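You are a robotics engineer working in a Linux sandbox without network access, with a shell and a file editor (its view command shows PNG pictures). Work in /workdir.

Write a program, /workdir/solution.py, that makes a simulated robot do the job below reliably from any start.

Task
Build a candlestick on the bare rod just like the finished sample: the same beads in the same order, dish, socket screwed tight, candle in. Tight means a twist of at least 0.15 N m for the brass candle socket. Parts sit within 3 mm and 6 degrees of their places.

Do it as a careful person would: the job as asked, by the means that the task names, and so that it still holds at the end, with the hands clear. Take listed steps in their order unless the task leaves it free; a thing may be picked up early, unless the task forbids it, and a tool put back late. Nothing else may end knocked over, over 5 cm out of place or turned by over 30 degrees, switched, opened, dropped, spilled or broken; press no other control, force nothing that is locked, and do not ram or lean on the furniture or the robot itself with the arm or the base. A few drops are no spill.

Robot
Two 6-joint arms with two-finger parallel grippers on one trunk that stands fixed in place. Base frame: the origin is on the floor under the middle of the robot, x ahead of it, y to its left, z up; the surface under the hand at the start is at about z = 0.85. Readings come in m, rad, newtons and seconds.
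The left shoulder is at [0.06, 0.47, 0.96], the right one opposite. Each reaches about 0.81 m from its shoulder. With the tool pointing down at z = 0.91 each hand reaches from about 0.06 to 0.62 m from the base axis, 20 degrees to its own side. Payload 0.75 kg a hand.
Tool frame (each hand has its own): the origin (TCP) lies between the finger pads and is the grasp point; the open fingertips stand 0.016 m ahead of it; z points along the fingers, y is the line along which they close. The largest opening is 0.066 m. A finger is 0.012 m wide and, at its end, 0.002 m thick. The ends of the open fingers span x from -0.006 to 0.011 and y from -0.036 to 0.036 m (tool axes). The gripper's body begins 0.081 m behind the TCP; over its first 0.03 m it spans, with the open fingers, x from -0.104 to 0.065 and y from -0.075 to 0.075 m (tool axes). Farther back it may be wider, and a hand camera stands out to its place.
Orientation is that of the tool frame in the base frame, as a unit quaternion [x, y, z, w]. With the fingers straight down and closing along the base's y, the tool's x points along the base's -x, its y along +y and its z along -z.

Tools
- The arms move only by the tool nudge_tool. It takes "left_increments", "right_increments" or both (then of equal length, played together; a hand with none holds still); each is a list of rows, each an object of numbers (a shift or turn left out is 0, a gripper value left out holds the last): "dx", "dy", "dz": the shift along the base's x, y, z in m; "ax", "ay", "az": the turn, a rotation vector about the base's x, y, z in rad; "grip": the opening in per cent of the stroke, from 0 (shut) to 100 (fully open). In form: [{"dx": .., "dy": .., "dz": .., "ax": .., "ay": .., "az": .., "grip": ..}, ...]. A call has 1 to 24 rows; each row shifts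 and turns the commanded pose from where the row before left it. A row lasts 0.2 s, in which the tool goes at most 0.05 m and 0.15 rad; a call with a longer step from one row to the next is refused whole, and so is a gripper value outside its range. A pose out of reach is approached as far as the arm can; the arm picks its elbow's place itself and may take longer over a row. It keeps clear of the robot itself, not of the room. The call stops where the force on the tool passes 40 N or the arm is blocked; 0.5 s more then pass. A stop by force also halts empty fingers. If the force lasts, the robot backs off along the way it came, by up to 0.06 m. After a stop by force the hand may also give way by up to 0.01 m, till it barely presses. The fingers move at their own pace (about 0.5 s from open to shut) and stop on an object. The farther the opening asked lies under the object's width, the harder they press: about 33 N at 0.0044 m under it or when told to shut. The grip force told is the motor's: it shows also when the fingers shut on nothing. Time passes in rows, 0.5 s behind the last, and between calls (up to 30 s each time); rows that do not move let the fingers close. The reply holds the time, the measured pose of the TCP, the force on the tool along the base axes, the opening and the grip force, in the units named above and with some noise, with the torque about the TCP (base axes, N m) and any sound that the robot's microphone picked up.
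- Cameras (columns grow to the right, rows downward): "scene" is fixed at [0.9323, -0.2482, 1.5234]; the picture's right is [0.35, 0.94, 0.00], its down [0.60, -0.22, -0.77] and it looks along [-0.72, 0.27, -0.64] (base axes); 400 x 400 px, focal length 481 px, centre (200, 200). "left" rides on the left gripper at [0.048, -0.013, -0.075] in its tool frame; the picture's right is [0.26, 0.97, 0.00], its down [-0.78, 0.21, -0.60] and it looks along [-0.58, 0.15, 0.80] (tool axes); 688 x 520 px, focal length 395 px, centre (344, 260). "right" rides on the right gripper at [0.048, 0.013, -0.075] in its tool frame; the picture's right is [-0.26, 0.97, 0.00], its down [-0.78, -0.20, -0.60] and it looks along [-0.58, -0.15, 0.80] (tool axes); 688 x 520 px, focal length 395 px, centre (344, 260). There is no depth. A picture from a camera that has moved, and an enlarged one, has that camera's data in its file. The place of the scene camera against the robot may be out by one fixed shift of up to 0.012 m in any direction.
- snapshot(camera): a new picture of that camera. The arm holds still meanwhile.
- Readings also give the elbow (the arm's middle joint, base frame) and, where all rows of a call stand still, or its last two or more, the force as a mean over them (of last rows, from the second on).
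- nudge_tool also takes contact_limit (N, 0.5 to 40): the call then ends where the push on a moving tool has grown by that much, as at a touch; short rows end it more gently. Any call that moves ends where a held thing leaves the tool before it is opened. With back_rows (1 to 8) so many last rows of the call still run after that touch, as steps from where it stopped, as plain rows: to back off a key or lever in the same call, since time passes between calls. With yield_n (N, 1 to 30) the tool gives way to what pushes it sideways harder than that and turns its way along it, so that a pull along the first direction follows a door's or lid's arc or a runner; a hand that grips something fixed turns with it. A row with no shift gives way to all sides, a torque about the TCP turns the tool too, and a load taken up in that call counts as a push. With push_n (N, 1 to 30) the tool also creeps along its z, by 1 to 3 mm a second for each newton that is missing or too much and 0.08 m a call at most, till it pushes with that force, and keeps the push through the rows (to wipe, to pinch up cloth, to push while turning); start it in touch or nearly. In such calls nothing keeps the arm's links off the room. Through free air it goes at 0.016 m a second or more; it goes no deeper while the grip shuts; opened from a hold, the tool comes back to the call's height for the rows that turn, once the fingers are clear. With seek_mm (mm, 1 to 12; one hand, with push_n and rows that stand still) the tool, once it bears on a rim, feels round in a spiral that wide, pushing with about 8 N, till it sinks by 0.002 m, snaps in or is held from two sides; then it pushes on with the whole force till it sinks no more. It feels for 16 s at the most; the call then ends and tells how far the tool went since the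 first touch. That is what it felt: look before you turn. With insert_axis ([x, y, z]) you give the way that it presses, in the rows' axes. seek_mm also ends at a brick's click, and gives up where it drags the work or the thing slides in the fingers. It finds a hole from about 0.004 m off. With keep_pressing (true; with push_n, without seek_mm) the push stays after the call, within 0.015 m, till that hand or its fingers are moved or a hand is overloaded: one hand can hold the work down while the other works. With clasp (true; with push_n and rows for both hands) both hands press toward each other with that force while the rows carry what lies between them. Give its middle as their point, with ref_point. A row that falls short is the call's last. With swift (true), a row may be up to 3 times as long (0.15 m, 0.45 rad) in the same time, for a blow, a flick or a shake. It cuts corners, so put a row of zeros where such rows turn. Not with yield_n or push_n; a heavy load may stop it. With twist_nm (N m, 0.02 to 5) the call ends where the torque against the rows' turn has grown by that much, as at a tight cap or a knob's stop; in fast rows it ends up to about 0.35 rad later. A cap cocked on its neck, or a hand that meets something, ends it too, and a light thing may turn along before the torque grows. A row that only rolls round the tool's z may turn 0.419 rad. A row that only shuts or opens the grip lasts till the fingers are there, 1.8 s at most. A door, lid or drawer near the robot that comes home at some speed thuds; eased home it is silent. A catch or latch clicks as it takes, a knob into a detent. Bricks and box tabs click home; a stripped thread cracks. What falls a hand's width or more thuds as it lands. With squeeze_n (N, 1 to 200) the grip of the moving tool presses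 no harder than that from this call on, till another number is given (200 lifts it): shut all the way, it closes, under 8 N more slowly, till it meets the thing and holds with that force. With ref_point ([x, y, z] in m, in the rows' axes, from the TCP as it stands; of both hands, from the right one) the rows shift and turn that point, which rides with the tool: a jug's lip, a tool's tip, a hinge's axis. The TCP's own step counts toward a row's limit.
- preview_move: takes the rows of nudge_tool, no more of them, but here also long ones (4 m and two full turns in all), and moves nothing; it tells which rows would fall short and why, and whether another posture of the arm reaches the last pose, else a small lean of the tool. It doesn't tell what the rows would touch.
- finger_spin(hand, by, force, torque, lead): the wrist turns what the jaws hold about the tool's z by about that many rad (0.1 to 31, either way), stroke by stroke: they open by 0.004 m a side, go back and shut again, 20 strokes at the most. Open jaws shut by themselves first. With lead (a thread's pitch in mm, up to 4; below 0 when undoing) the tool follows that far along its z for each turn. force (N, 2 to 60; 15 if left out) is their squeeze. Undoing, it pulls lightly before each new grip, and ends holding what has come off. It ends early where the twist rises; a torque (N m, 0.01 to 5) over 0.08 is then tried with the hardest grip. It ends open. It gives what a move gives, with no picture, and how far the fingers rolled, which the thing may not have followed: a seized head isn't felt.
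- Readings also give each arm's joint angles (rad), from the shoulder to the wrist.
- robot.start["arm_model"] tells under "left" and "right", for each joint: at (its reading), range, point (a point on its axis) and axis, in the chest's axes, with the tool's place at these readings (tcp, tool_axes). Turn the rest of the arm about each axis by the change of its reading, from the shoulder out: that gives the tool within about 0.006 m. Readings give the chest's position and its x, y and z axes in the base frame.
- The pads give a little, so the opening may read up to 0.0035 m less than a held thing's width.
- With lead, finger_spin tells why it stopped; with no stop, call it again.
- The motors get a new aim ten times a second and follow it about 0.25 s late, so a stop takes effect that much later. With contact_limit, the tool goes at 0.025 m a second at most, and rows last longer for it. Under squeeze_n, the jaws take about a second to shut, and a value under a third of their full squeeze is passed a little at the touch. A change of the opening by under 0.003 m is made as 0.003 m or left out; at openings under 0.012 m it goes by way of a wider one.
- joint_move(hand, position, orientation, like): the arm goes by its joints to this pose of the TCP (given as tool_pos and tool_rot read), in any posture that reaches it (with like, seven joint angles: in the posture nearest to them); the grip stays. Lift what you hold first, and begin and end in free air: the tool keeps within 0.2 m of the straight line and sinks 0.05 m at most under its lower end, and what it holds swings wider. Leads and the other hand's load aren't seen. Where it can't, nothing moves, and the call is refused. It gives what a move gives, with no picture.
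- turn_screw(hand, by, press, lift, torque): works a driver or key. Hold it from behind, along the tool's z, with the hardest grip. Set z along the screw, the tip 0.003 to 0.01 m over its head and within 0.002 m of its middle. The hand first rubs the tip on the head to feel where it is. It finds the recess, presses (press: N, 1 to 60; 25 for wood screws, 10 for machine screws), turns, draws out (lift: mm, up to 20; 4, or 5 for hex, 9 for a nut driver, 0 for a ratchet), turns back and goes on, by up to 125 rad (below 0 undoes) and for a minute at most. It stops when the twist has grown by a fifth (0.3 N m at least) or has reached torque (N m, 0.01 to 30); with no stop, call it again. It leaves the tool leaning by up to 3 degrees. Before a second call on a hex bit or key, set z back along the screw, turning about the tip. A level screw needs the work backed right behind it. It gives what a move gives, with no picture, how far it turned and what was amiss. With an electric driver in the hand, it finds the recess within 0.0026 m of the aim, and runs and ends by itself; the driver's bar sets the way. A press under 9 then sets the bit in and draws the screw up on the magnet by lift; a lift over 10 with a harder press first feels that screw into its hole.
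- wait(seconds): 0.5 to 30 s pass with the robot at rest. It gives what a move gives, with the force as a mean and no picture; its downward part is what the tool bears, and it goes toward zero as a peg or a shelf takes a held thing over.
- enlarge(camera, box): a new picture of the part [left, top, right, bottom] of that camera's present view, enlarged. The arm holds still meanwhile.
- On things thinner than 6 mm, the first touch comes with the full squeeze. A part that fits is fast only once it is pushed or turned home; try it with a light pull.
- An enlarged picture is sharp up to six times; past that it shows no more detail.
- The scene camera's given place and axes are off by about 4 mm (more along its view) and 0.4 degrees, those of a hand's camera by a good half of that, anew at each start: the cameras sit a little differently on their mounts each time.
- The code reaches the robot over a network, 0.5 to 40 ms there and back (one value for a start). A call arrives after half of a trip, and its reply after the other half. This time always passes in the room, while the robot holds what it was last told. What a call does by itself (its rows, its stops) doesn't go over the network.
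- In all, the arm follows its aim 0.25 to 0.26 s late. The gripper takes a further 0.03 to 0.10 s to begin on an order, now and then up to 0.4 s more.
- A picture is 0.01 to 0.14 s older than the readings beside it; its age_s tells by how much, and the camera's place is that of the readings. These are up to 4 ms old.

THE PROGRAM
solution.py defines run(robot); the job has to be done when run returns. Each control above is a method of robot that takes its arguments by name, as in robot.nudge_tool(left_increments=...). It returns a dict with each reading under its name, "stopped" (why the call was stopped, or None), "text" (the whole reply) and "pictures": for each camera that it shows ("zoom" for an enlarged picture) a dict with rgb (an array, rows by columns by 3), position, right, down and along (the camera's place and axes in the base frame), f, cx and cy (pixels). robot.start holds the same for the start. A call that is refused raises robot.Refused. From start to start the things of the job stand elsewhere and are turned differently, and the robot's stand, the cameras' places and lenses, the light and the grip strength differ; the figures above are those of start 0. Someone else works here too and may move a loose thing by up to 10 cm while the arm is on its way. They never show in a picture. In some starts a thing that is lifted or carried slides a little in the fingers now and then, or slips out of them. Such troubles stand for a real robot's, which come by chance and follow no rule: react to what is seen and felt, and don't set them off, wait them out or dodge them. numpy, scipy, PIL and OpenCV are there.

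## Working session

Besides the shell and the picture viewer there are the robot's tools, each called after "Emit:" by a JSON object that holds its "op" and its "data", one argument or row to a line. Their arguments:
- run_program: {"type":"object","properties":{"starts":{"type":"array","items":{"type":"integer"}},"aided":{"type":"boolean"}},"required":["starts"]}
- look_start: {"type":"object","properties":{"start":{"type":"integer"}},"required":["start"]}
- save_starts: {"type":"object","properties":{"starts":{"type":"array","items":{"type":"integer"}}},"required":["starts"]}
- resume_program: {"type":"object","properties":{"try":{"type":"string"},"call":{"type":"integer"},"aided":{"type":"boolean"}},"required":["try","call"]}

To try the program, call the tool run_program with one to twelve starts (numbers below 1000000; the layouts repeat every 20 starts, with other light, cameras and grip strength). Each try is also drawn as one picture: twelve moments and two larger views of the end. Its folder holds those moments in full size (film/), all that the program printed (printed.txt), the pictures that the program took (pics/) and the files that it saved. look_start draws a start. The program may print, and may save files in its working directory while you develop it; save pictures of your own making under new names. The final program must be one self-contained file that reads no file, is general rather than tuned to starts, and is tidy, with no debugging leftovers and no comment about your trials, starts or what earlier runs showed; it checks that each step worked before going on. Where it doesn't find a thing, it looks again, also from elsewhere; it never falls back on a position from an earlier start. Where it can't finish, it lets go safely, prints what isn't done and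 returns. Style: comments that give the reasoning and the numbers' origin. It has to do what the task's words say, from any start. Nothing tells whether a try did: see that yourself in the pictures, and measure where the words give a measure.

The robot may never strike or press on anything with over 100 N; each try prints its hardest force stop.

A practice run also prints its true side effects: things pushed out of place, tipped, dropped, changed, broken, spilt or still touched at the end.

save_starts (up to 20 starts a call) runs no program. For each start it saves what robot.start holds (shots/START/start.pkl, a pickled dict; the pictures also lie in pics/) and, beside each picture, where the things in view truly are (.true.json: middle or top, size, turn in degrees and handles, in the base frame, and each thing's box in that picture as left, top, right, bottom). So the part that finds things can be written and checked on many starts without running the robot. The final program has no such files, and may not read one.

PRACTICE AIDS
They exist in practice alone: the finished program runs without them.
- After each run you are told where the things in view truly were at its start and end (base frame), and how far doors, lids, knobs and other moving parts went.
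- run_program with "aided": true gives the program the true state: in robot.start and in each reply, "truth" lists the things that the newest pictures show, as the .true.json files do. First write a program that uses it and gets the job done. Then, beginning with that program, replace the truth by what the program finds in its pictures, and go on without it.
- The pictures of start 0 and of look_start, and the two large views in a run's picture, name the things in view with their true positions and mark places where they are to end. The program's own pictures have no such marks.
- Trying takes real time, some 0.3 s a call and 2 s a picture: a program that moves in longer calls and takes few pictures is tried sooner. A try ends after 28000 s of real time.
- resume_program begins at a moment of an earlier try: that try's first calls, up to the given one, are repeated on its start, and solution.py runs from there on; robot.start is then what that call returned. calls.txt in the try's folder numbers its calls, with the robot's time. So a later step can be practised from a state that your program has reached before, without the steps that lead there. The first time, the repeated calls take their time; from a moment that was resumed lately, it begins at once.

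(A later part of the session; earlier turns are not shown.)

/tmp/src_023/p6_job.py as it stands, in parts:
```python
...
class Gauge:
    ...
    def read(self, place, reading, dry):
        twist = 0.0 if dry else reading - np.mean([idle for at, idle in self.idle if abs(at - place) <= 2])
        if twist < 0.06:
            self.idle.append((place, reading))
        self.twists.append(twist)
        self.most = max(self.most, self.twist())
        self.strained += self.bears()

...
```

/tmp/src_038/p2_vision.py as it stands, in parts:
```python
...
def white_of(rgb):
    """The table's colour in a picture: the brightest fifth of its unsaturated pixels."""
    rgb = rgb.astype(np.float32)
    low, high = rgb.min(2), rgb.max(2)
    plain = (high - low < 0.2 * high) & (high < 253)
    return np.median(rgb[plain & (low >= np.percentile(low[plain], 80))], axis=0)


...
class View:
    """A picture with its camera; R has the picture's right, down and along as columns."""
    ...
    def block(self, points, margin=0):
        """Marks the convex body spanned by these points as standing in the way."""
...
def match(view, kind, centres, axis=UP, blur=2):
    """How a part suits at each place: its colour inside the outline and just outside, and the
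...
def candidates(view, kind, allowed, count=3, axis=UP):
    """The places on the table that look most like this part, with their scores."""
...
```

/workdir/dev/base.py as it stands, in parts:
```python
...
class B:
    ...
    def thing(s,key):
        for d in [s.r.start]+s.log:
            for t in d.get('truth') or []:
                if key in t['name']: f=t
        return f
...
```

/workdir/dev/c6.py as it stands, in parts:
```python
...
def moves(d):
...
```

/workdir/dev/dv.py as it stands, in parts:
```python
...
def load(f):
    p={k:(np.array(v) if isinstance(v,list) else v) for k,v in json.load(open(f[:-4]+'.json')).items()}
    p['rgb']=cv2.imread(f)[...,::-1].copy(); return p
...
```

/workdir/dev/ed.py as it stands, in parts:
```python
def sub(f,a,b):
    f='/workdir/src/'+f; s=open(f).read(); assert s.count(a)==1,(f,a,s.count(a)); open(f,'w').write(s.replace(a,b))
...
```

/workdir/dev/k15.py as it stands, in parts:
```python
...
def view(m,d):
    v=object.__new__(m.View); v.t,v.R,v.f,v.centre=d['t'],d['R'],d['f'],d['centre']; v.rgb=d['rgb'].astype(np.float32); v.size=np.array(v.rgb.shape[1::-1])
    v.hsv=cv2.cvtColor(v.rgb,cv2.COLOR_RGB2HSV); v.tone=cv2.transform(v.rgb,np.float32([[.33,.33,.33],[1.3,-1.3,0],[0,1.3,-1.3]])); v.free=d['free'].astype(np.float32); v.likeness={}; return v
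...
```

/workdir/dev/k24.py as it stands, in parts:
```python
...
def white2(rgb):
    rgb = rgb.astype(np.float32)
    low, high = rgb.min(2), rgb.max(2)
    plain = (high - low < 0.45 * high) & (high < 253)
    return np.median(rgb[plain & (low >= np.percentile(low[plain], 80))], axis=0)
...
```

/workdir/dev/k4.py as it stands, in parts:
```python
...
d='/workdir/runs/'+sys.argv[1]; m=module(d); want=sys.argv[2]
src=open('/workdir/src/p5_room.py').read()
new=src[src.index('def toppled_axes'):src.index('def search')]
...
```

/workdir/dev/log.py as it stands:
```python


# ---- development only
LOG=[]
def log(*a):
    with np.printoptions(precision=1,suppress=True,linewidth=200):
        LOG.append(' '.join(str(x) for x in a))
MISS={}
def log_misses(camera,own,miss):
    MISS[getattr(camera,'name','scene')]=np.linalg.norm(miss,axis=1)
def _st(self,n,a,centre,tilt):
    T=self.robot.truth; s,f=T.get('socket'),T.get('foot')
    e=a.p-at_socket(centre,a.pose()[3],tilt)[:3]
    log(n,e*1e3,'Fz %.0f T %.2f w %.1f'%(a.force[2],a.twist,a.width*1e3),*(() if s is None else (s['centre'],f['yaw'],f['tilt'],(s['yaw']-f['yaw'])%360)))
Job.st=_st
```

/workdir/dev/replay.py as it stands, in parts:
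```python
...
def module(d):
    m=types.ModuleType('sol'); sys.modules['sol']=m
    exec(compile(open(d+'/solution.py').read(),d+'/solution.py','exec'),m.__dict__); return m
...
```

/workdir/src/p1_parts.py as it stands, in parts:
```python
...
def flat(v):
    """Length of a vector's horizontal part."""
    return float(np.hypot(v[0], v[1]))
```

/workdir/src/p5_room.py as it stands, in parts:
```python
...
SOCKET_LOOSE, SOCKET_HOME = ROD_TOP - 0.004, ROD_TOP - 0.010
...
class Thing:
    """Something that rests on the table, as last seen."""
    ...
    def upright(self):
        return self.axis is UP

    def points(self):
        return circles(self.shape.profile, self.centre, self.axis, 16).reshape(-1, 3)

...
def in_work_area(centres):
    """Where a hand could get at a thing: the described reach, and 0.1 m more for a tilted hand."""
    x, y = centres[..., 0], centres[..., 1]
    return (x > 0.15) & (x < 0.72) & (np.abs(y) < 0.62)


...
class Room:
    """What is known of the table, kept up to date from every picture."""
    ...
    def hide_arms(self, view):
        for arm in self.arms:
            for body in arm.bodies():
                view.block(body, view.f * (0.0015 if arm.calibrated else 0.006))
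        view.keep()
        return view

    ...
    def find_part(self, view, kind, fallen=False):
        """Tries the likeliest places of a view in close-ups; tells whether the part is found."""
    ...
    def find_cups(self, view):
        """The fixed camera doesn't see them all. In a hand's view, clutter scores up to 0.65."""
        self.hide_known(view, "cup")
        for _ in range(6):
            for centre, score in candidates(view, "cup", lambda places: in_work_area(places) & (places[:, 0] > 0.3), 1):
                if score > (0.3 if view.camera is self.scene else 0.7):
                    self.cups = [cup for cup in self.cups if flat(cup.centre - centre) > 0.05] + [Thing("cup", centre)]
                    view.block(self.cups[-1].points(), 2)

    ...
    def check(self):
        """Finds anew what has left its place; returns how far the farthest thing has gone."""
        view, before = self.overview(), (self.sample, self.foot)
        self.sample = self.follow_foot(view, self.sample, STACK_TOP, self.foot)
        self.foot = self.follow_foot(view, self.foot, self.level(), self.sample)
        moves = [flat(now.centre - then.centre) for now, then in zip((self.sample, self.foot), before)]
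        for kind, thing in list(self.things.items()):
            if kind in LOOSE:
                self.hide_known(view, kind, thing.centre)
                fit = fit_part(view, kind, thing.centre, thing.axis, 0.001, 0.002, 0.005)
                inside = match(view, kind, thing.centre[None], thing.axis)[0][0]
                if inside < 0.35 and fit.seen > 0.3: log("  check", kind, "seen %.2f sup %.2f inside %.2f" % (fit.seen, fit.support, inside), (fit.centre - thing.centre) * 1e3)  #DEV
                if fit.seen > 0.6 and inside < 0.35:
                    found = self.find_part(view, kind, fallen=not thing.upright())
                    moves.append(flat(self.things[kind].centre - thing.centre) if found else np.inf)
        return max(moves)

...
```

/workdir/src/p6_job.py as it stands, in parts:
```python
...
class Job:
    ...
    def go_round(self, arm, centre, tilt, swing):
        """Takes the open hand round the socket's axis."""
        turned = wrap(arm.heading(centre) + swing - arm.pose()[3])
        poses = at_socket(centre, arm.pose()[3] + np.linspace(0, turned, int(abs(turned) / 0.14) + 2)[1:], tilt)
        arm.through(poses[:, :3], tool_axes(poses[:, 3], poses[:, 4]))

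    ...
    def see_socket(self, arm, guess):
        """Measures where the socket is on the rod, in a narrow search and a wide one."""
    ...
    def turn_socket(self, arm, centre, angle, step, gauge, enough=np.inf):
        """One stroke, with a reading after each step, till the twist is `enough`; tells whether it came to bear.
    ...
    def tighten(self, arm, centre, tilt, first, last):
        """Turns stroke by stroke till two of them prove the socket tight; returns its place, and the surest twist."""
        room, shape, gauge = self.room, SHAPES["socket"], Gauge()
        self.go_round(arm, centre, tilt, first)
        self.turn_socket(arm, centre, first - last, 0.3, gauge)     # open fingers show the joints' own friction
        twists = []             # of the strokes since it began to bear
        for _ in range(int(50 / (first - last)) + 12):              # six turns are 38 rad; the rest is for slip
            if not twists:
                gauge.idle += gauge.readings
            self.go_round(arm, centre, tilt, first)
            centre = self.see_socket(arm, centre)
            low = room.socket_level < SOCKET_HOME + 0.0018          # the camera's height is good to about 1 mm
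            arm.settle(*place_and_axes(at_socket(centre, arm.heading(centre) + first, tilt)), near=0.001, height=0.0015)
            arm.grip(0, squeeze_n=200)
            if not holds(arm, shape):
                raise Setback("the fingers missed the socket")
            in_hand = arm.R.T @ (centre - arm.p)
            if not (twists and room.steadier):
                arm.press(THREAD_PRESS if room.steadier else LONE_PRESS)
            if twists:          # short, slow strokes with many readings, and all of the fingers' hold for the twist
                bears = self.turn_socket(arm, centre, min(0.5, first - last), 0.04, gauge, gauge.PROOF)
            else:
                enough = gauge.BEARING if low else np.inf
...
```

```bash
cd /workdir; grep -n -E "cups|find candle|pick candle|SETBACK" runs/041_start63/log.txt | cut -c1-200 | head; cat dev/k23.py; cat dev/replay.py; sed -n 200,330p src/p2_vision.py
```

```text
12:  find candle [ 441.7 -241.1  890. ] [  0.   0. 100.] merit 1.00
29:cups [ 650.1 -100.1] [640.6  -6.3] [651.4  92.6] [644.5 189.3] [ 538.7 -272.6]
246:pick candle right yaw -0.08 tilt 0.60 [ 452.7 -246.2  890.1] (array([-0.5,  0.2,  0.5]), np.float64(0.99)) 2 miss 0.89
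# cups in the hands' calibration views
exec(open('/workdir/dev/replay.py').read().split("if __name__")[0])
import io,contextlib,os
np.set_printoptions(precision=0,suppress=True)
name=sys.argv[1]; d='/workdir/runs/'+name; m=module(d)
V=[]; ob=m.Room.observe
def f(s,view,kinds): V.append(view); return ob(s,view,kinds)
m.Room.observe=f
def stop(*a): raise End()
m.Job.read_order=stop
with contextlib.redirect_stdout(io.StringIO()): job=play(d,m)
room=job.room; out=[name+' scene '+' '.join(str(c.centre[:2]*1e3) for c in room.cups)+' truth '+' '.join(str(np.array(t['centre'][:2])*1e3) for k,t in m.REC.truth.items() if 'cup' in k)]
F=[]
for i,v in enumerate(V):
    v.t,v.R=v.camera.camera_pose(*v.read); cups=room.cups; room.cups=[]; room.hide_known(v,'cup'); room.cups=cups
    for _ in range(6):
        for c,s in m.candidates(v,'cup',lambda c:(c[:,0]>.3)&(c[:,0]<.8)&(np.abs(c[:,1])<.7),1):
            if s>.25: F.append((c,s,i)); v.block(m.Thing('cup',c).points(),2)
G=[]
for c,s,i in sorted(F,key=lambda f:-f[1]):
    for g in G:
        if m.flat(g[0]-c)<.035: g[1].append('%.2f'%s); break
    else: G.append((c,['%.2f'%s]))
for c,ss in sorted(G,key=lambda g:g[0][1]): out.append('    %s %s %s'%(c[:2]*1e3,'known' if any(m.flat(k.centre-c)<.035 for k in room.cups) else 'NEW  ',' '.join(ss)))
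print('\n'.join(out))
"""Replays a recorded try through the solution.py saved with it."""
import sys,glob,json,pickle,os,types,copy
import numpy as np,cv2
np.set_printoptions(precision=1,suppress=True,linewidth=220)
class End(BaseException): pass
class Replay:
    class Refused(Exception): pass
    def __init__(s,d,stop=None):
        s.d=d; D=pickle.load(open(d+'/log.pkl','rb')); s.L=D['log']; s.start=D['start']; s.i=0; s.stop=stop
        fs=sorted(glob.glob(d+'/pics/*.png'),key=lambda f:int(os.path.basename(f).split('_')[0]))
        s.fs=[f for f in fs if int(os.path.basename(f).split('_')[0])>0]; s.k=0; s.file=None
    def __getattr__(s,name):
        def g(**k):
            if s.i>=len(s.L) or s.i==s.stop: raise End()
            r=dict(s.L[s.i]); s.i+=1
            if r['call']!=name: print('DIVERGED',s.i,r['call'],name); raise End()
            if name in('snapshot','enlarge'):
                r['pictures']={}
                for c,p in r['pics'].items():
                    s.file=s.fs[s.k]; s.k+=1; assert s.file.endswith(c+'.png'),(s.file,c,s.i)
                    r['pictures'][c]=dict(p,rgb=cv2.imread(s.file)[...,::-1].copy())
            return r
        return g
def module(d):
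    m=types.ModuleType('sol'); sys.modules['sol']=m
    exec(compile(open(d+'/solution.py').read(),d+'/solution.py','exec'),m.__dict__); return m
def play(d,m,stop=None):
    r=Replay(d,stop); rec=m.Rec(r); m.RP=r; m.REC=rec
    job=m.JOB=m.Job(rec)
    try: job.build()
    except End: pass
    except Exception as e: print('EXC',repr(e))
    return job
if __name__=='__main__':
    d='/workdir/runs/'+sys.argv[1]; m=module(d); play(d,m)
    old=open(d+'/log.txt').read().split('\n'); n=0
    for a,b in zip(m.LOG,old):
        if a!=b: print(a);print(b);break
        n+=1
    print(n,len(old),m.RP.i,len(m.RP.L))
    doubt = np.linalg.inv(information + prior) + np.diag([1e-4 ** 2] * 3 + [0.005 ** 2] * 3)
    doubt[:3, :3] += 0.007 ** 2 * np.outer(centre - view.t, centre - view.t)
    return Fit(centre, axis, doubt, np.sum(hit & outline) / max(outline.sum(), 8),
               outline.sum() / np.sum(sorts == OUTLINE), 1 - np.sum(~hit & hole) / max(hole.sum(), 8))


def fit_part(view, kind, centre, axis=UP, shift=0.01, lean=0.002, reach=0.006):
    """Fits a part near a guessed pose; `shift`, `lean` and `reach` tell how far off that may be."""
    shape = SHAPES[kind]
    scale = view.f / max(view.depth(centre), 0.03)

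    def edges_at(c, a, width):
        return model_edges(view, shape, c, a, inner=width < 0.004 * scale or width < 4)

    spread = np.r_[np.broadcast_to(shift, 3), np.broadcast_to(lean, 3)]
    return fit_edges(view, kind, edges_at, centre, axis, spread, reach * scale)


def match(view, kind, centres, axis=UP, blur=2):
    """How a part suits at each place: its colour inside the outline and just outside, and the
    share of the outline that lies on a contrast within `blur` pixels."""
    shape = SHAPES[kind]
    rays = unit(centres - view.t)
    e = unit(np.cross(rays, axis + [1e-6, 0, 0]))
    a = np.linspace(0, 2 * np.pi, 24, endpoint=False)[:, None]
    ways = np.cos(a) * e[:, None] + np.sin(a) * np.cross(rays, e)[:, None]
    along = ways @ axis
    sideways = ways - along[..., None] * axis
    # The body's farthest point in each of these directions lies on its outline. On a straight
    # side that is an end of it, so the side's middle is taken where it is nearly as far.
    extent = np.linalg.norm(sideways, axis=2)[..., None] * shape.profile[:, 0] + along[..., None] * shape.profile[:, 1]
    farthest = extent > extent.max(axis=2, keepdims=True) - 0.0001
    r, z = (farthest @ shape.profile / farthest.sum(axis=2, keepdims=True)).transpose(2, 0, 1)
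    edge = r[..., None] * unit(sideways) + z[..., None] * axis

    def mean(values, u):
        """Over the points that aren't hidden; more than half hidden counts against it."""
        free = pick(view.free, u)
        return (values * free).sum(axis=1) / np.maximum(free.sum(axis=1), 0.5 * free.shape[1])

    inner, outer, rim = (view.project(centres[:, None] + offsets)
                         for offsets in (np.hstack([0.8 * edge, 0.45 * edge]), edge + 0.005 * ways, edge))
    tone, step = cv2.blur(view.tone, (blur | 1, blur | 1)), 0.8 * blur * unit(outer - rim)
    rise = pick(tone, rim + step) - pick(tone, rim - step)
    size = np.sum(rise ** 2, axis=2) * (rise[..., 0] > 0 if kind in GREY else 1)
    like = view.like(kind)
    return mean(pick(like, inner), inner), mean(pick(like, outer), outer), mean(size / (size + 0.01), rim)


def candidates(view, kind, allowed, count=3, axis=UP):
    """The places on the table that look most like this part, with their scores."""
    shape = SHAPES[kind]
    stride = int(np.clip(view.f / (view.t[2] - TABLE) * 0.0012, 1, 6))
    coloured = cv2.blur(view.like(kind) * view.free, (4 * stride + 1,) * 2) + (kind == "foot")
    rows, columns = np.nonzero(coloured[::stride, ::stride] > 0.15)
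    rays = np.c_[(np.c_[columns, rows] * stride - view.centre) / view.f, np.ones(len(rows))] @ view.R.T
    rays = rays[rays[:, 2] < -0.1]
    centres = view.t + rays * ((shape.rest(axis) - view.t[2]) / rays[:, 2:])
    centres = centres[allowed(centres)]
    centres = centres[::len(centres) // 20000 + 1]
    if not len(centres):
        return []
    inside, outside, contrast = match(view, kind, centres, axis, max(2, stride))
    # A grey thing's shadow has its colour, so there the outline has to tell.
    colour = np.minimum(1, 2 * inside) if kind in GREY else np.clip(inside - 0.7 * outside, 0, 1)
    return peaks(centres, colour * contrast ** (2 if kind in GREY else 0.5), 1.5 * shape.radius, 0.1, count)


def peaks(places, scores, apart, least, count):
    """The best places that lie some way apart, with their scores."""
    found, scores = [], scores.copy()
    while len(found) < count and scores.max() > least:
        best = np.argmax(scores)
        found.append((places[best], float(scores[best])))
        scores[np.linalg.norm(places - places[best], axis=1) < apart] = 0
    return found


def fuse(values, doubts):
    """The mean of some measurements, each weighted by the inverse of its covariance."""
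    weights = np.linalg.inv(doubts)
    return np.linalg.solve(weights.sum(axis=0), np.einsum("nij,nj->i", weights, values))
```

View /workdir/runs/041_start63/pics/000_scene.png

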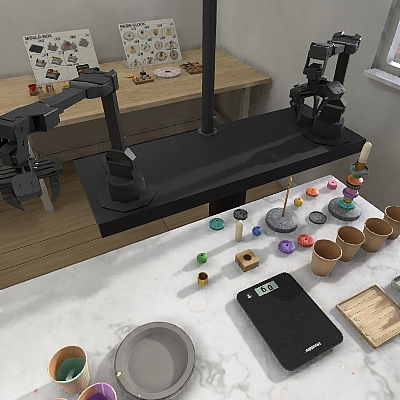

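```bash
cd /workdir; cat dev/ed.py dev/mk.sh dev/final.sh; ls shots | wc -l; ls shots/100 shots/100/pics; python3 - <<'E'
import json
d=json.load(open('/workdir/shots/100/pics/000_scene.true.json'))
print(str(d)[:1500])
E
ls dev; grep -n "class Rec" -A32 src/*.py dev/*.py | head -60
```

```text
def sub(f,a,b):
    f='/workdir/src/'+f; s=open(f).read(); assert s.count(a)==1,(f,a,s.count(a)); open(f,'w').write(s.replace(a,b))
def cut(f,a,z,b):
    """Replaces from the start of a up to (not including) z."""
    f='/workdir/src/'+f; s=open(f).read(); assert s.count(a)==1,(f,a,s.count(a)); i=s.index(a); j=s.index(z,i); open(f,'w').write(s[:i]+b+s[j:])
#!/bin/bash
cd /workdir; cat src/p*.py dev/log.py dev/rec.py "$@" > solution.py; python3 -m py_compile solution.py
#!/bin/bash
cd /workdir; python3 - <<'P'
import glob,re
parts=[''.join(l for l in open(f) if '#DEV' not in l).strip('\n') for f in sorted(glob.glob('src/p*.py'))]
text=parts[0]
for p in parts[1:]: text+=('\n\n' if text.endswith('"""') else '\n\n\n')+p
open('solution.py','w').write(text+'\n')
P
python3 -m py_compile solution.py; wc solution.py
80
shots/100:
pics
start.pkl

shots/100/pics:
000_left.json
000_left.png
000_left.true.json
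000_right.json
000_right.png
000_right.true.json
000_scene.json
000_scene.png
000_scene.true.json
{'time_s': 0.0, 'things': [{'name': 'candlestick foot', 'centre': [0.35, 0.022, 0.939], 'size': [0.104, 0.104, 0.178], 'yaw': -86.0, 'tilt': 0, 'foot_top_z': [0.85, 1.028], 'box': [197, 180, 252, 272]}, {'name': 'teal cone bead', 'centre': [0.351, -0.186, 0.86], 'size': [0.05, 0.05, 0.02], 'yaw': -40.0, 'tilt': 0, 'foot_top_z': [0.85, 0.87], 'box': [102, 254, 129, 278]}, {'name': 'yellow ball bead', 'centre': [0.26, 0.008, 0.863], 'size': [0.031, 0.031, 0.026], 'yaw': 159.0, 'tilt': 0, 'foot_top_z': [0.85, 0.876], 'box': [200, 208, 215, 223]}, {'name': 'purple ring bead', 'centre': [0.457, -0.054, 0.857], 'size': [0.049, 0.049, 0.015], 'yaw': -79.0, 'tilt': 0, 'foot_top_z': [0.85, 0.865], 'box': [182, 288, 210, 312]}, {'name': 'pink drum bead', 'centre': [0.312, 0.239, 0.861], 'size': [0.034, 0.034, 0.021], 'yaw': -4.0, 'tilt': 0, 'foot_top_z': [0.85, 0.871], 'box': [314, 211, 332, 229]}, {'name': 'black disc bead', 'centre': [0.275, -0.088, 0.856], 'size': [0.047, 0.047, 0.012], 'yaw': -93.0, 'tilt': 0, 'foot_top_z': [0.85, 0.862], 'box': [151, 220, 174, 240]}, {'name': 'orange spindle bead', 'centre': [0.323, 0.142, 0.86], 'size': [0.044, 0.044, 0.02], 'yaw': -43.0, 'tilt': 0, 'foot_top_z': [0.85, 0.87], 'box': [268, 221, 291, 239]}, {'name': 'green ball bead', 'centre': [0.275, -0.23, 0.863], 'size': [0.031, 0.031, 0.026], 'yaw': -159.0, 'tilt': 0, 'foot_top_z': [0.85, 0.876], 'box': [82, 229, 98, 245]}, {'name': 'grey drip dish', 'centre': [0.441, 0.135, 0.855], 'size': [
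a1.py
a2.py
a3.py
a4.py
a5.py
a6.py
a7.py
ang.py
base.py
c1.py
c10.py
c2.py
c3.py
c4.py
c5.py
c6.py
c7.py
c8.py
c9.py
cal008.pkl
calls.py
ck.py
col.py
collect.py
d1.py
d2.py
d3.py
d4.py
d5.py
drift.py
dv.py
e1.py
e10.py
e11.py
e12.py
e13.py
e14.py
e15.py
e16.py
e17.py
e18.py
e19.py
e2.py
e20.py
e3.py
e4.py
e5.py
e6.py
e7.py
e8.py
e9.py
ed.py
f1.py
f2.py
f3.py
f4.py
f5.py
f6.py
fake.py
final.sh
fits.pkl
fits_022.pkl
g1.py
j1.py
j2.py
j3.py
j4.py
j5.py
j6.py
j7.py
jumps.py
k1.py
k10.py
k11.py
k12.py
k13.py
k14.py
k15.py
k16.py
k2.py
k20.py
k21.py
k22.py
k23.py
k24.py
k3.py
k4.py
k5.py
k6.py
k7.py
k8.py
k9.py
kin.py
l1.py
last.py
layouts.pkl
layouts.py
loads.py
log.py
lst.py
lst.txt
m.png
m10.png
m17.png
m3.png
m5.png
mk.sh
mont.py
obs008.pkl
p1.py
p2.py
plansim.py
rec.py
replay.py
s1.py
s2.py
s3.py
sc0.png
sc1.png
show.sh
slips.py
sum.sh
t1.py
t2.py
dev/rec.py:5:class Rec:
dev/rec.py-6-    def __init__(s,r):
dev/rec.py-7-        s._r=r; s.start=r.start; s.Refused=r.Refused; s.log=[]; s.truth={}; s.n=0; s._t(r.start); s.clock=0
dev/rec.py-8-    def _t(s,r):
dev/rec.py-9-        K={'teal':'teal','yellow':'yellow','green':'green','blue':'blue ball','purple':'purple','red':'red ring','pink':'pink','black':'black disc','orange':'orange','dish':'drip dish','socket':'socket','candle':'cream candle','foot':'candlestick foot','sample':'sample','block':'candle block'}
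dev/rec.py-10-        for t in r.get('truth') or []:
dev/rec.py-11-            for k,n in K.items():
dev/rec.py-12-                if n in t['name'] and 'centre' in t: s.truth[k]=t
dev/rec.py-13-            if 'cup' in t['name']: s.truth['cup%d'%round(t['centre'][1]*20)]=t
dev/rec.py-14-    def __getattr__(s,name):
dev/rec.py-15-        f=getattr(s._r,name)
dev/rec.py-16-        def g(**k):
dev/rec.py-17-            r=f(**k); s._t(r); s.n+=1; s.clock=r.get('clock',s.clock)
dev/rec.py-18-            d={a:b for a,b in r.items() if a!='pictures'}; d.update(call=name,args=k,n=s.n)
dev/rec.py-19-            if r.get('pictures'): d['pics']={c:{a:b for a,b in p.items() if a!='rgb'} for c,p in r['pictures'].items()}
dev/rec.py-20-            s.log.append(d); return r
dev/rec.py-21-        return g
dev/rec.py-22-    def save(s,**k): _pk.dump(dict(log=s.log,start=s.start,**k),open('log.pkl','wb'))
dev/rec.py-23-def _register():
dev/rec.py-24-    import sys,types
dev/rec.py-25-    m=types.ModuleType('sol'); m.__dict__.update(globals()); sys.modules['sol']=m
dev/rec.py-26-    for v in list(globals().values()):
dev/rec.py-27-        if isinstance(v,type) and v.__module__==__name__: v.__module__='sol'
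dev/rec.py-28-def checkpoint(job,name):
dev/rec.py-29-    _register()
dev/rec.py-30-    class P(_pk.Pickler):
dev/rec.py-31-        def persistent_id(s,o): return 'robot' if isinstance(o,Rec) else None
dev/rec.py-32-    with open('ckpt_%s.pkl'%name,'wb') as f: P(f).dump((job,job.robot.n,job.robot.truth))
dev/rec.py-33-    log('CHECKPOINT',name,'call',job.robot.n)
dev/rec.py-34-def restore(robot,path):
dev/rec.py-35-    _register()
dev/rec.py-36-    class U(_pk.Unpickler):
dev/rec.py-37-        def persistent_load(s,o): return robot
```

```bash
cd /workdir; python3 - <<'E'
import sys; sys.path.insert(0,'dev')
from ed import *
sub('p2_vision.py','''    """The table's colour in a picture: the brightest fifth of its unsaturated pixels."""''','''    """The table's colour in a picture: the brightest fifth of its pale pixels. A colour cast tints it by up to 30 %."""''')
sub('p2_vision.py','high - low < 0.2 * high','high - low < 0.45 * high')
E
awk 'length>120' src/*.py | grep -v "#DEV"
dev/mk.sh dev/e16.py
cat > dev/k25.py <<'E'
# cups in the start's scene picture: scores of true and false ones
exec(open('/workdir/dev/replay.py').read().split("if __name__")[0])
np.set_printoptions(precision=0,suppress=True)
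m=module('/workdir')
class R:
    class Refused(Exception): pass
T=[];F=[]
for d in sorted(glob.glob('/workdir/shots/*')):
    r=R(); r.start=pickle.load(open(d+'/start.pkl','rb'))
    tr=json.load(open(d+'/pics/000_scene.true.json'))['things']
    room=m.Room(r); v=room.hide_arms(m.View(r.start['pictures']['scene'],room.scene,room.scene.read))
    for _ in range(6):
        for c,s in m.candidates(v,'cup',lambda p:m.in_work_area(p)&(p[:,0]>.3),1):
            t=min((t for t in tr if 'centre' in t),key=lambda t:m.flat(np.array(t['centre'])-c))
            e=m.flat(np.array(t['centre'])-c)
            i,o,k=np.ravel(m.match(v,'cup',c[None]))
            (T if 'cup' in t['name'] and e<.04 else F).append((round(s,2),os.path.basename(d),t['name'],(c[:2]*1e3).round(),round(e*1e3),round(i,2),round(o,2),round(k,2)))
            if s>.2: v.block(m.Thing('cup',c).points(),2)
            else: break
        else: continue
        break
print(len(T),np.percentile([t[0] for t in T],[1,5,10,25,50]).tolist())
for t in sorted(T,key=lambda t:t[0])[:25]: print(*t)
print()
for t in sorted(F,key=lambda t:-t[0])[:25]: print(*t)
E
OMP_NUM_THREADS=1 timeout 550 python3 dev/k25.py
```

```text
76 [0.23, 0.6075, 0.7, 0.76, 0.81]
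0.17 57 clean paper cup [575. 321.] 20 0.41 0.0 0.18
0.25 5 clean paper cup [594. 211.] 24 0.49 0.0 0.26
0.47 322101 clean paper cup [535. 325.] 11 0.74 0.0 0.41
0.51 20010 clean paper cup [531. 264.] 23 0.62 0.0 0.68
0.64 399808 clean paper cup [592. 145.] 9 0.85 0.0 0.56
0.65 2 clean paper cup [538.  15.] 20 0.96 0.25 0.69
0.68 19 clean paper cup [541.  48.] 3 0.78 0.0 0.76
0.68 543212 clean paper cup [535. 228.] 9 0.86 0.0 0.62
0.72 6 clean paper cup [647. 138.] 10 0.92 0.04 0.66
0.73 40 clean paper cup [546. 191.] 5 1.0 0.21 0.74
0.73 56 clean paper cup [596. 239.] 7 0.87 0.0 0.71
0.73 58 clean paper cup [602. 137.] 3 0.98 0.18 0.74
0.74 40212 clean paper cup [552. -48.] 3 0.94 0.0 0.63
0.74 403 clean paper cup [644. -99.] 6 0.99 0.21 0.76
0.75 587616 clean paper cup [597. -52.] 4 0.93 0.14 0.82
0.75 59 clean paper cup [557. -54.] 8 0.88 0.0 0.73
0.75 80616 clean paper cup [599. -45.] 5 0.99 0.17 0.74
0.76 70515 clean paper cup [552. 137.] 3 0.88 0.0 0.75
0.76 8 clean paper cup [584. 238.] 7 1.0 0.18 0.76
0.76 807 clean paper cup [586.  -4.] 4 0.89 0.0 0.73
0.77 100 clean paper cup [548. 187.] 4 0.99 0.13 0.73
0.77 14 clean paper cup [589. 347.] 12 0.95 0.12 0.78
0.77 201 clean paper cup [555.  50.] 5 0.89 0.0 0.75
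0.77 3 clean paper cup [646. -93.] 8 0.99 0.12 0.73
0.78 41 clean paper cup [552.  47.] 3 0.92 0.0 0.72

0.9 532111 grey drip dish [589. 143.] 104 1.0 0.0 0.81
0.89 14 red ring bead [598.  56.] 99 1.0 0.0 0.8
0.89 14 clean paper cup [596. 250.] 85 1.0 0.0 0.79
0.89 322101 red ring bead [546.  49.] 99 1.0 0.0 0.79
0.89 377606 red ring bead [643.  62.] 93 1.0 0.0 0.8
0.89 57 red ring bead [592.  52.] 95 1.0 0.0 0.8
0.89 60414 red ring bead [599.  51.] 101 1.0 0.0 0.8
0.89 807 finished sample candlestick [583. 191.] 135 0.98 0.03 0.87
0.88 10 red ring bead [544.   1.] 96 1.0 0.0 0.79
0.88 100 red ring bead [546.  -5.] 100 1.0 0.0 0.79
0.88 14 red ring bead [587. 151.] 111 1.0 0.01 0.79
0.88 322101 red ring bead [536. 146.] 107 1.0 0.0 0.77
0.88 333202 clean paper cup [539.   5.] 90 0.98 0.0 0.8
0.88 43 clean paper cup [629.  -1.] 101 1.0 0.0 0.78
0.88 48 clean paper cup [596. 147.] 102 1.0 0.0 0.78
0.88 48 clean paper cup [594. -45.] 90 1.0 0.0 0.79
0.88 50313 grey drip dish [537.  -4.] 95 1.0 0.0 0.77
0.88 504 finished sample candlestick [539. 244.] 138 1.0 0.01 0.78
0.88 51 purple ring bead [599.  39.] 100 0.99 0.0 0.78
0.88 576515 clean paper cup [535.  47.] 94 1.0 0.0 0.77
0.88 8 clean paper cup [597. 139.] 96 0.98 0.0 0.8
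0.87 13 grey drip dish [550.  94.] 133 1.0 0.0 0.76
0.87 302 red ring bead [552.  -1.] 105 0.99 0.0 0.77
0.87 366505 red ring bead [596. -51.] 99 0.98 0.0 0.79
0.87 388707 clean paper cup [601.  92.] 98 0.99 0.0 0.77
```

```bash
cd /workdir; sed -i "s/(T if 'cup' in t\['name'\] and e<.04 else F)/(T if .51<c[0]<.68 and -.13<c[1]<.38 and 'block' not in t['name'] or e>.06 and .51<c[0]<.68 and -.13<c[1]<.38 else F)/" dev/k25.py; OMP_NUM_THREADS=1 timeout 550 python3 dev/k25.py | sed 's/np.float[0-9]*//g'
```

```text
285 [0.2036, 0.512, 0.71, 0.77, 0.81]
0.13 42 finished sample candlestick [545. 265.] 136 0.27 0.0 0.22
0.16 50313 finished sample candlestick [541. 155.] 125 0.29 0.0 0.3
0.17 57 clean paper cup [575. 321.] 20 0.41 0.0 0.18
0.21 17 finished sample candlestick [602. 310.] 139 0.38 0.0 0.29
0.23 355404 finished sample candlestick [539. 226.] 135 0.45 0.0 0.27
0.23 58 clean paper cup [592. 217.] 78 0.44 0.0 0.28
0.25 40 clean paper cup [537. 264.] 75 0.42 0.0 0.36
0.25 5 clean paper cup [594. 211.] 24 0.49 0.0 0.26
0.26 1 finished sample candlestick [533. 333.] 116 0.52 0.0 0.26
0.28 587616 grey drip dish [607. 113.] 141 0.54 0.02 0.27
0.32 6 finished sample candlestick [651. 330.] 144 0.53 0.0 0.37
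0.34 18 finished sample candlestick [586. 221.] 143 0.6 0.0 0.33
0.41 100 clean paper cup [539. 272.] 82 0.69 0.0 0.36
0.47 322101 clean paper cup [535. 325.] 11 0.74 0.0 0.41
0.51 20010 clean paper cup [531. 264.] 23 0.62 0.0 0.68
0.52 12 finished sample candlestick [548. 232.] 140 0.72 0.0 0.51
0.61 80616 finished sample candlestick [591. 241.] 189 0.85 0.0 0.51
0.64 399808 clean paper cup [592. 145.] 9 0.85 0.0 0.56
0.65 2 clean paper cup [538.  15.] 20 0.96 0.25 0.69
0.67 70515 clean paper cup [538.  42.] 98 0.78 0.0 0.73
0.68 19 clean paper cup [541.  48.] 3 0.78 0.0 0.76
0.68 20010 red ring bead [537.  -4.] 92 0.9 0.05 0.61
0.68 543212 clean paper cup [535. 228.] 9 0.86 0.0 0.62
0.69 2 grey drip dish [538. 210.] 116 0.97 0.23 0.72
0.69 403 finished sample candlestick [646.  92.] 155 1.0 0.3 0.77

0.3 11 candle block [ 503. -130.] 18 0.46 0.0 0.42
0.3 41 candle block [ 443. -122.] 5 0.39 0.0 0.57
0.29 59 finished sample candlestick [396. 320.] 112 0.55 0.15 0.43
0.28 56 candle block [ 487. -218.] 2 0.34 0.0 0.67
0.27 20010 candle block [ 429. -172.] 9 0.36 0.0 0.56
0.27 554313 candle block [ 449. -269.] 11 0.4 0.0 0.47
0.27 70515 finished sample candlestick [301. 321.] 139 0.39 0.01 0.5
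0.27 70515 teal cone bead [ 455. -227.] 97 0.44 0.0 0.36
0.27 9 teal cone bead [ 430. -118.] 89 0.41 0.0 0.43
0.26 15 candle block [ 457. -218.] 19 0.4 0.0 0.44
0.26 201 candle block [ 447. -126.] 11 0.38 0.02 0.52
0.26 52 candle block [ 441. -209.] 12 0.41 0.0 0.41
0.25 8 candle block [ 501. -226.] 14 0.4 0.0 0.4
0.24 12 candle block [ 449. -224.] 12 0.34 0.0 0.5
0.24 3 candle block [ 536. -268.] 3 0.35 0.0 0.47
0.24 42 candle block [ 462. -168.] 24 0.39 0.0 0.38
0.24 46 candle block [ 546. -122.] 9 0.42 0.0 0.33
0.24 47 green ball bead [ 542. -296.] 60 0.34 0.0 0.48
0.24 532111 candle block [ 487. -122.] 2 0.35 0.03 0.55
0.24 609818 candle block [ 499. -217.] 12 0.44 0.0 0.3
0.23 30111 candle block [ 498. -116.] 11 0.41 0.0 0.33
0.23 311000 candle block [ 458. -170.] 20 0.45 0.0 0.25
0.23 49 purple ring bead [ 453. -113.] 103 0.39 0.0 0.34
0.23 51 candle block [ 504. -135.] 22 0.34 0.0 0.44
0.23 53 candle block [ 441. -265.] 6 0.33 0.03 0.53
```

```bash
cd /workdir; python3 - <<'E'
import sys; sys.path.insert(0,'dev')
from ed import *
sub('p2_vision.py','''    """The table's colour in a picture: the brightest fifth of its pale pixels. A colour cast tints it by up to 30 %."""''','''    """The table's colour in a picture: the brightest fifth of its pale pixels. A cast tints it by up to 30 %."""''')
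sub('p5_room.py','''"""The fixed camera doesn't see them all. In a hand's view, clutter scores up to 0.65."""''','''"""The fixed camera doesn't see them all. Other things score up to 0.3 in its view, 0.65 in a hand's."""''')
sub('p5_room.py','score > (0.3 if view.camera is self.scene else 0.7)','score > (0.45 if view.camera is self.scene else 0.7)')
sub('p5_room.py','''                if fit.seen > 0.6 and inside < 0.35:
                    found = self.find_part(view, kind, fallen=not thing.upright())
                    moves.append(flat(self.things[kind].centre - thing.centre) if found else np.inf)
''','''                if fit.seen > 0.6 and inside < 0.35 and fit.support < 0.9:      # a whole outline needs no colour
                    found = self.find_part(view, kind, fallen=not thing.upright())
                    moves.append(flat(self.things[kind].centre - thing.centre) if found else np.inf)
                    if moves[-1] < 0.004:       # it only shows badly
                        self.things[kind] = thing
''')
sub('p6_job.py','''        twists = []             # of the strokes since it began to bear
''','''        twists = []             # of the strokes since it began to bear
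        home = centre = self.see_socket(arm, centre)
''')
sub('p6_job.py','''        self.go_round(arm, centre, tilt, first)
        self.turn_socket(arm, centre, first - last, 0.3, gauge)     # open fingers show the joints' own friction
        twists = []             # of the strokes since it began to bear
        home = centre = self.see_socket(arm, centre)
''','''        self.go_round(arm, centre, tilt, first)
        home = centre = self.see_socket(arm, centre)
        self.turn_socket(arm, centre, first - last, 0.3, gauge)     # open fingers show the joints' own friction
        twists = []             # of the strokes since it began to bear
''')
sub('p6_job.py','''            low = room.socket_level < SOCKET_HOME + 0.0018          # the camera's height is good to about 1 mm
''','''            low = room.socket_level < SOCKET_HOME + 0.0018          # the camera's height is good to about 1 mm
            # An error of the calibration, 2 mm at most, drags the work the same way at each stroke; this makes up for it.
            centre = centre + np.clip(0.3 * (home - centre), -0.002, 0.002) * [1, 1, 0]
''')
E
grep -n "def st" -A12 dev/log.py; awk 'length>120' src/*.py | grep -v "#DEV"
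```

```text
            # An error of the calibration, 2 mm at most, drags the work the same way at each stroke; this makes up for it.
```

```bash
cd /workdir; python3 - <<'E'
import sys; sys.path.insert(0,'dev')
from ed import *
sub('p6_job.py','''            # An error of the calibration, 2 mm at most, drags the work the same way at each stroke; this makes up for it.
''','''            # The calibration's error, 2 mm at most, drags the work one way at each stroke, so the hand aims back.
''')
E
dev/mk.sh dev/e16.py
```

```text
(no output)
```

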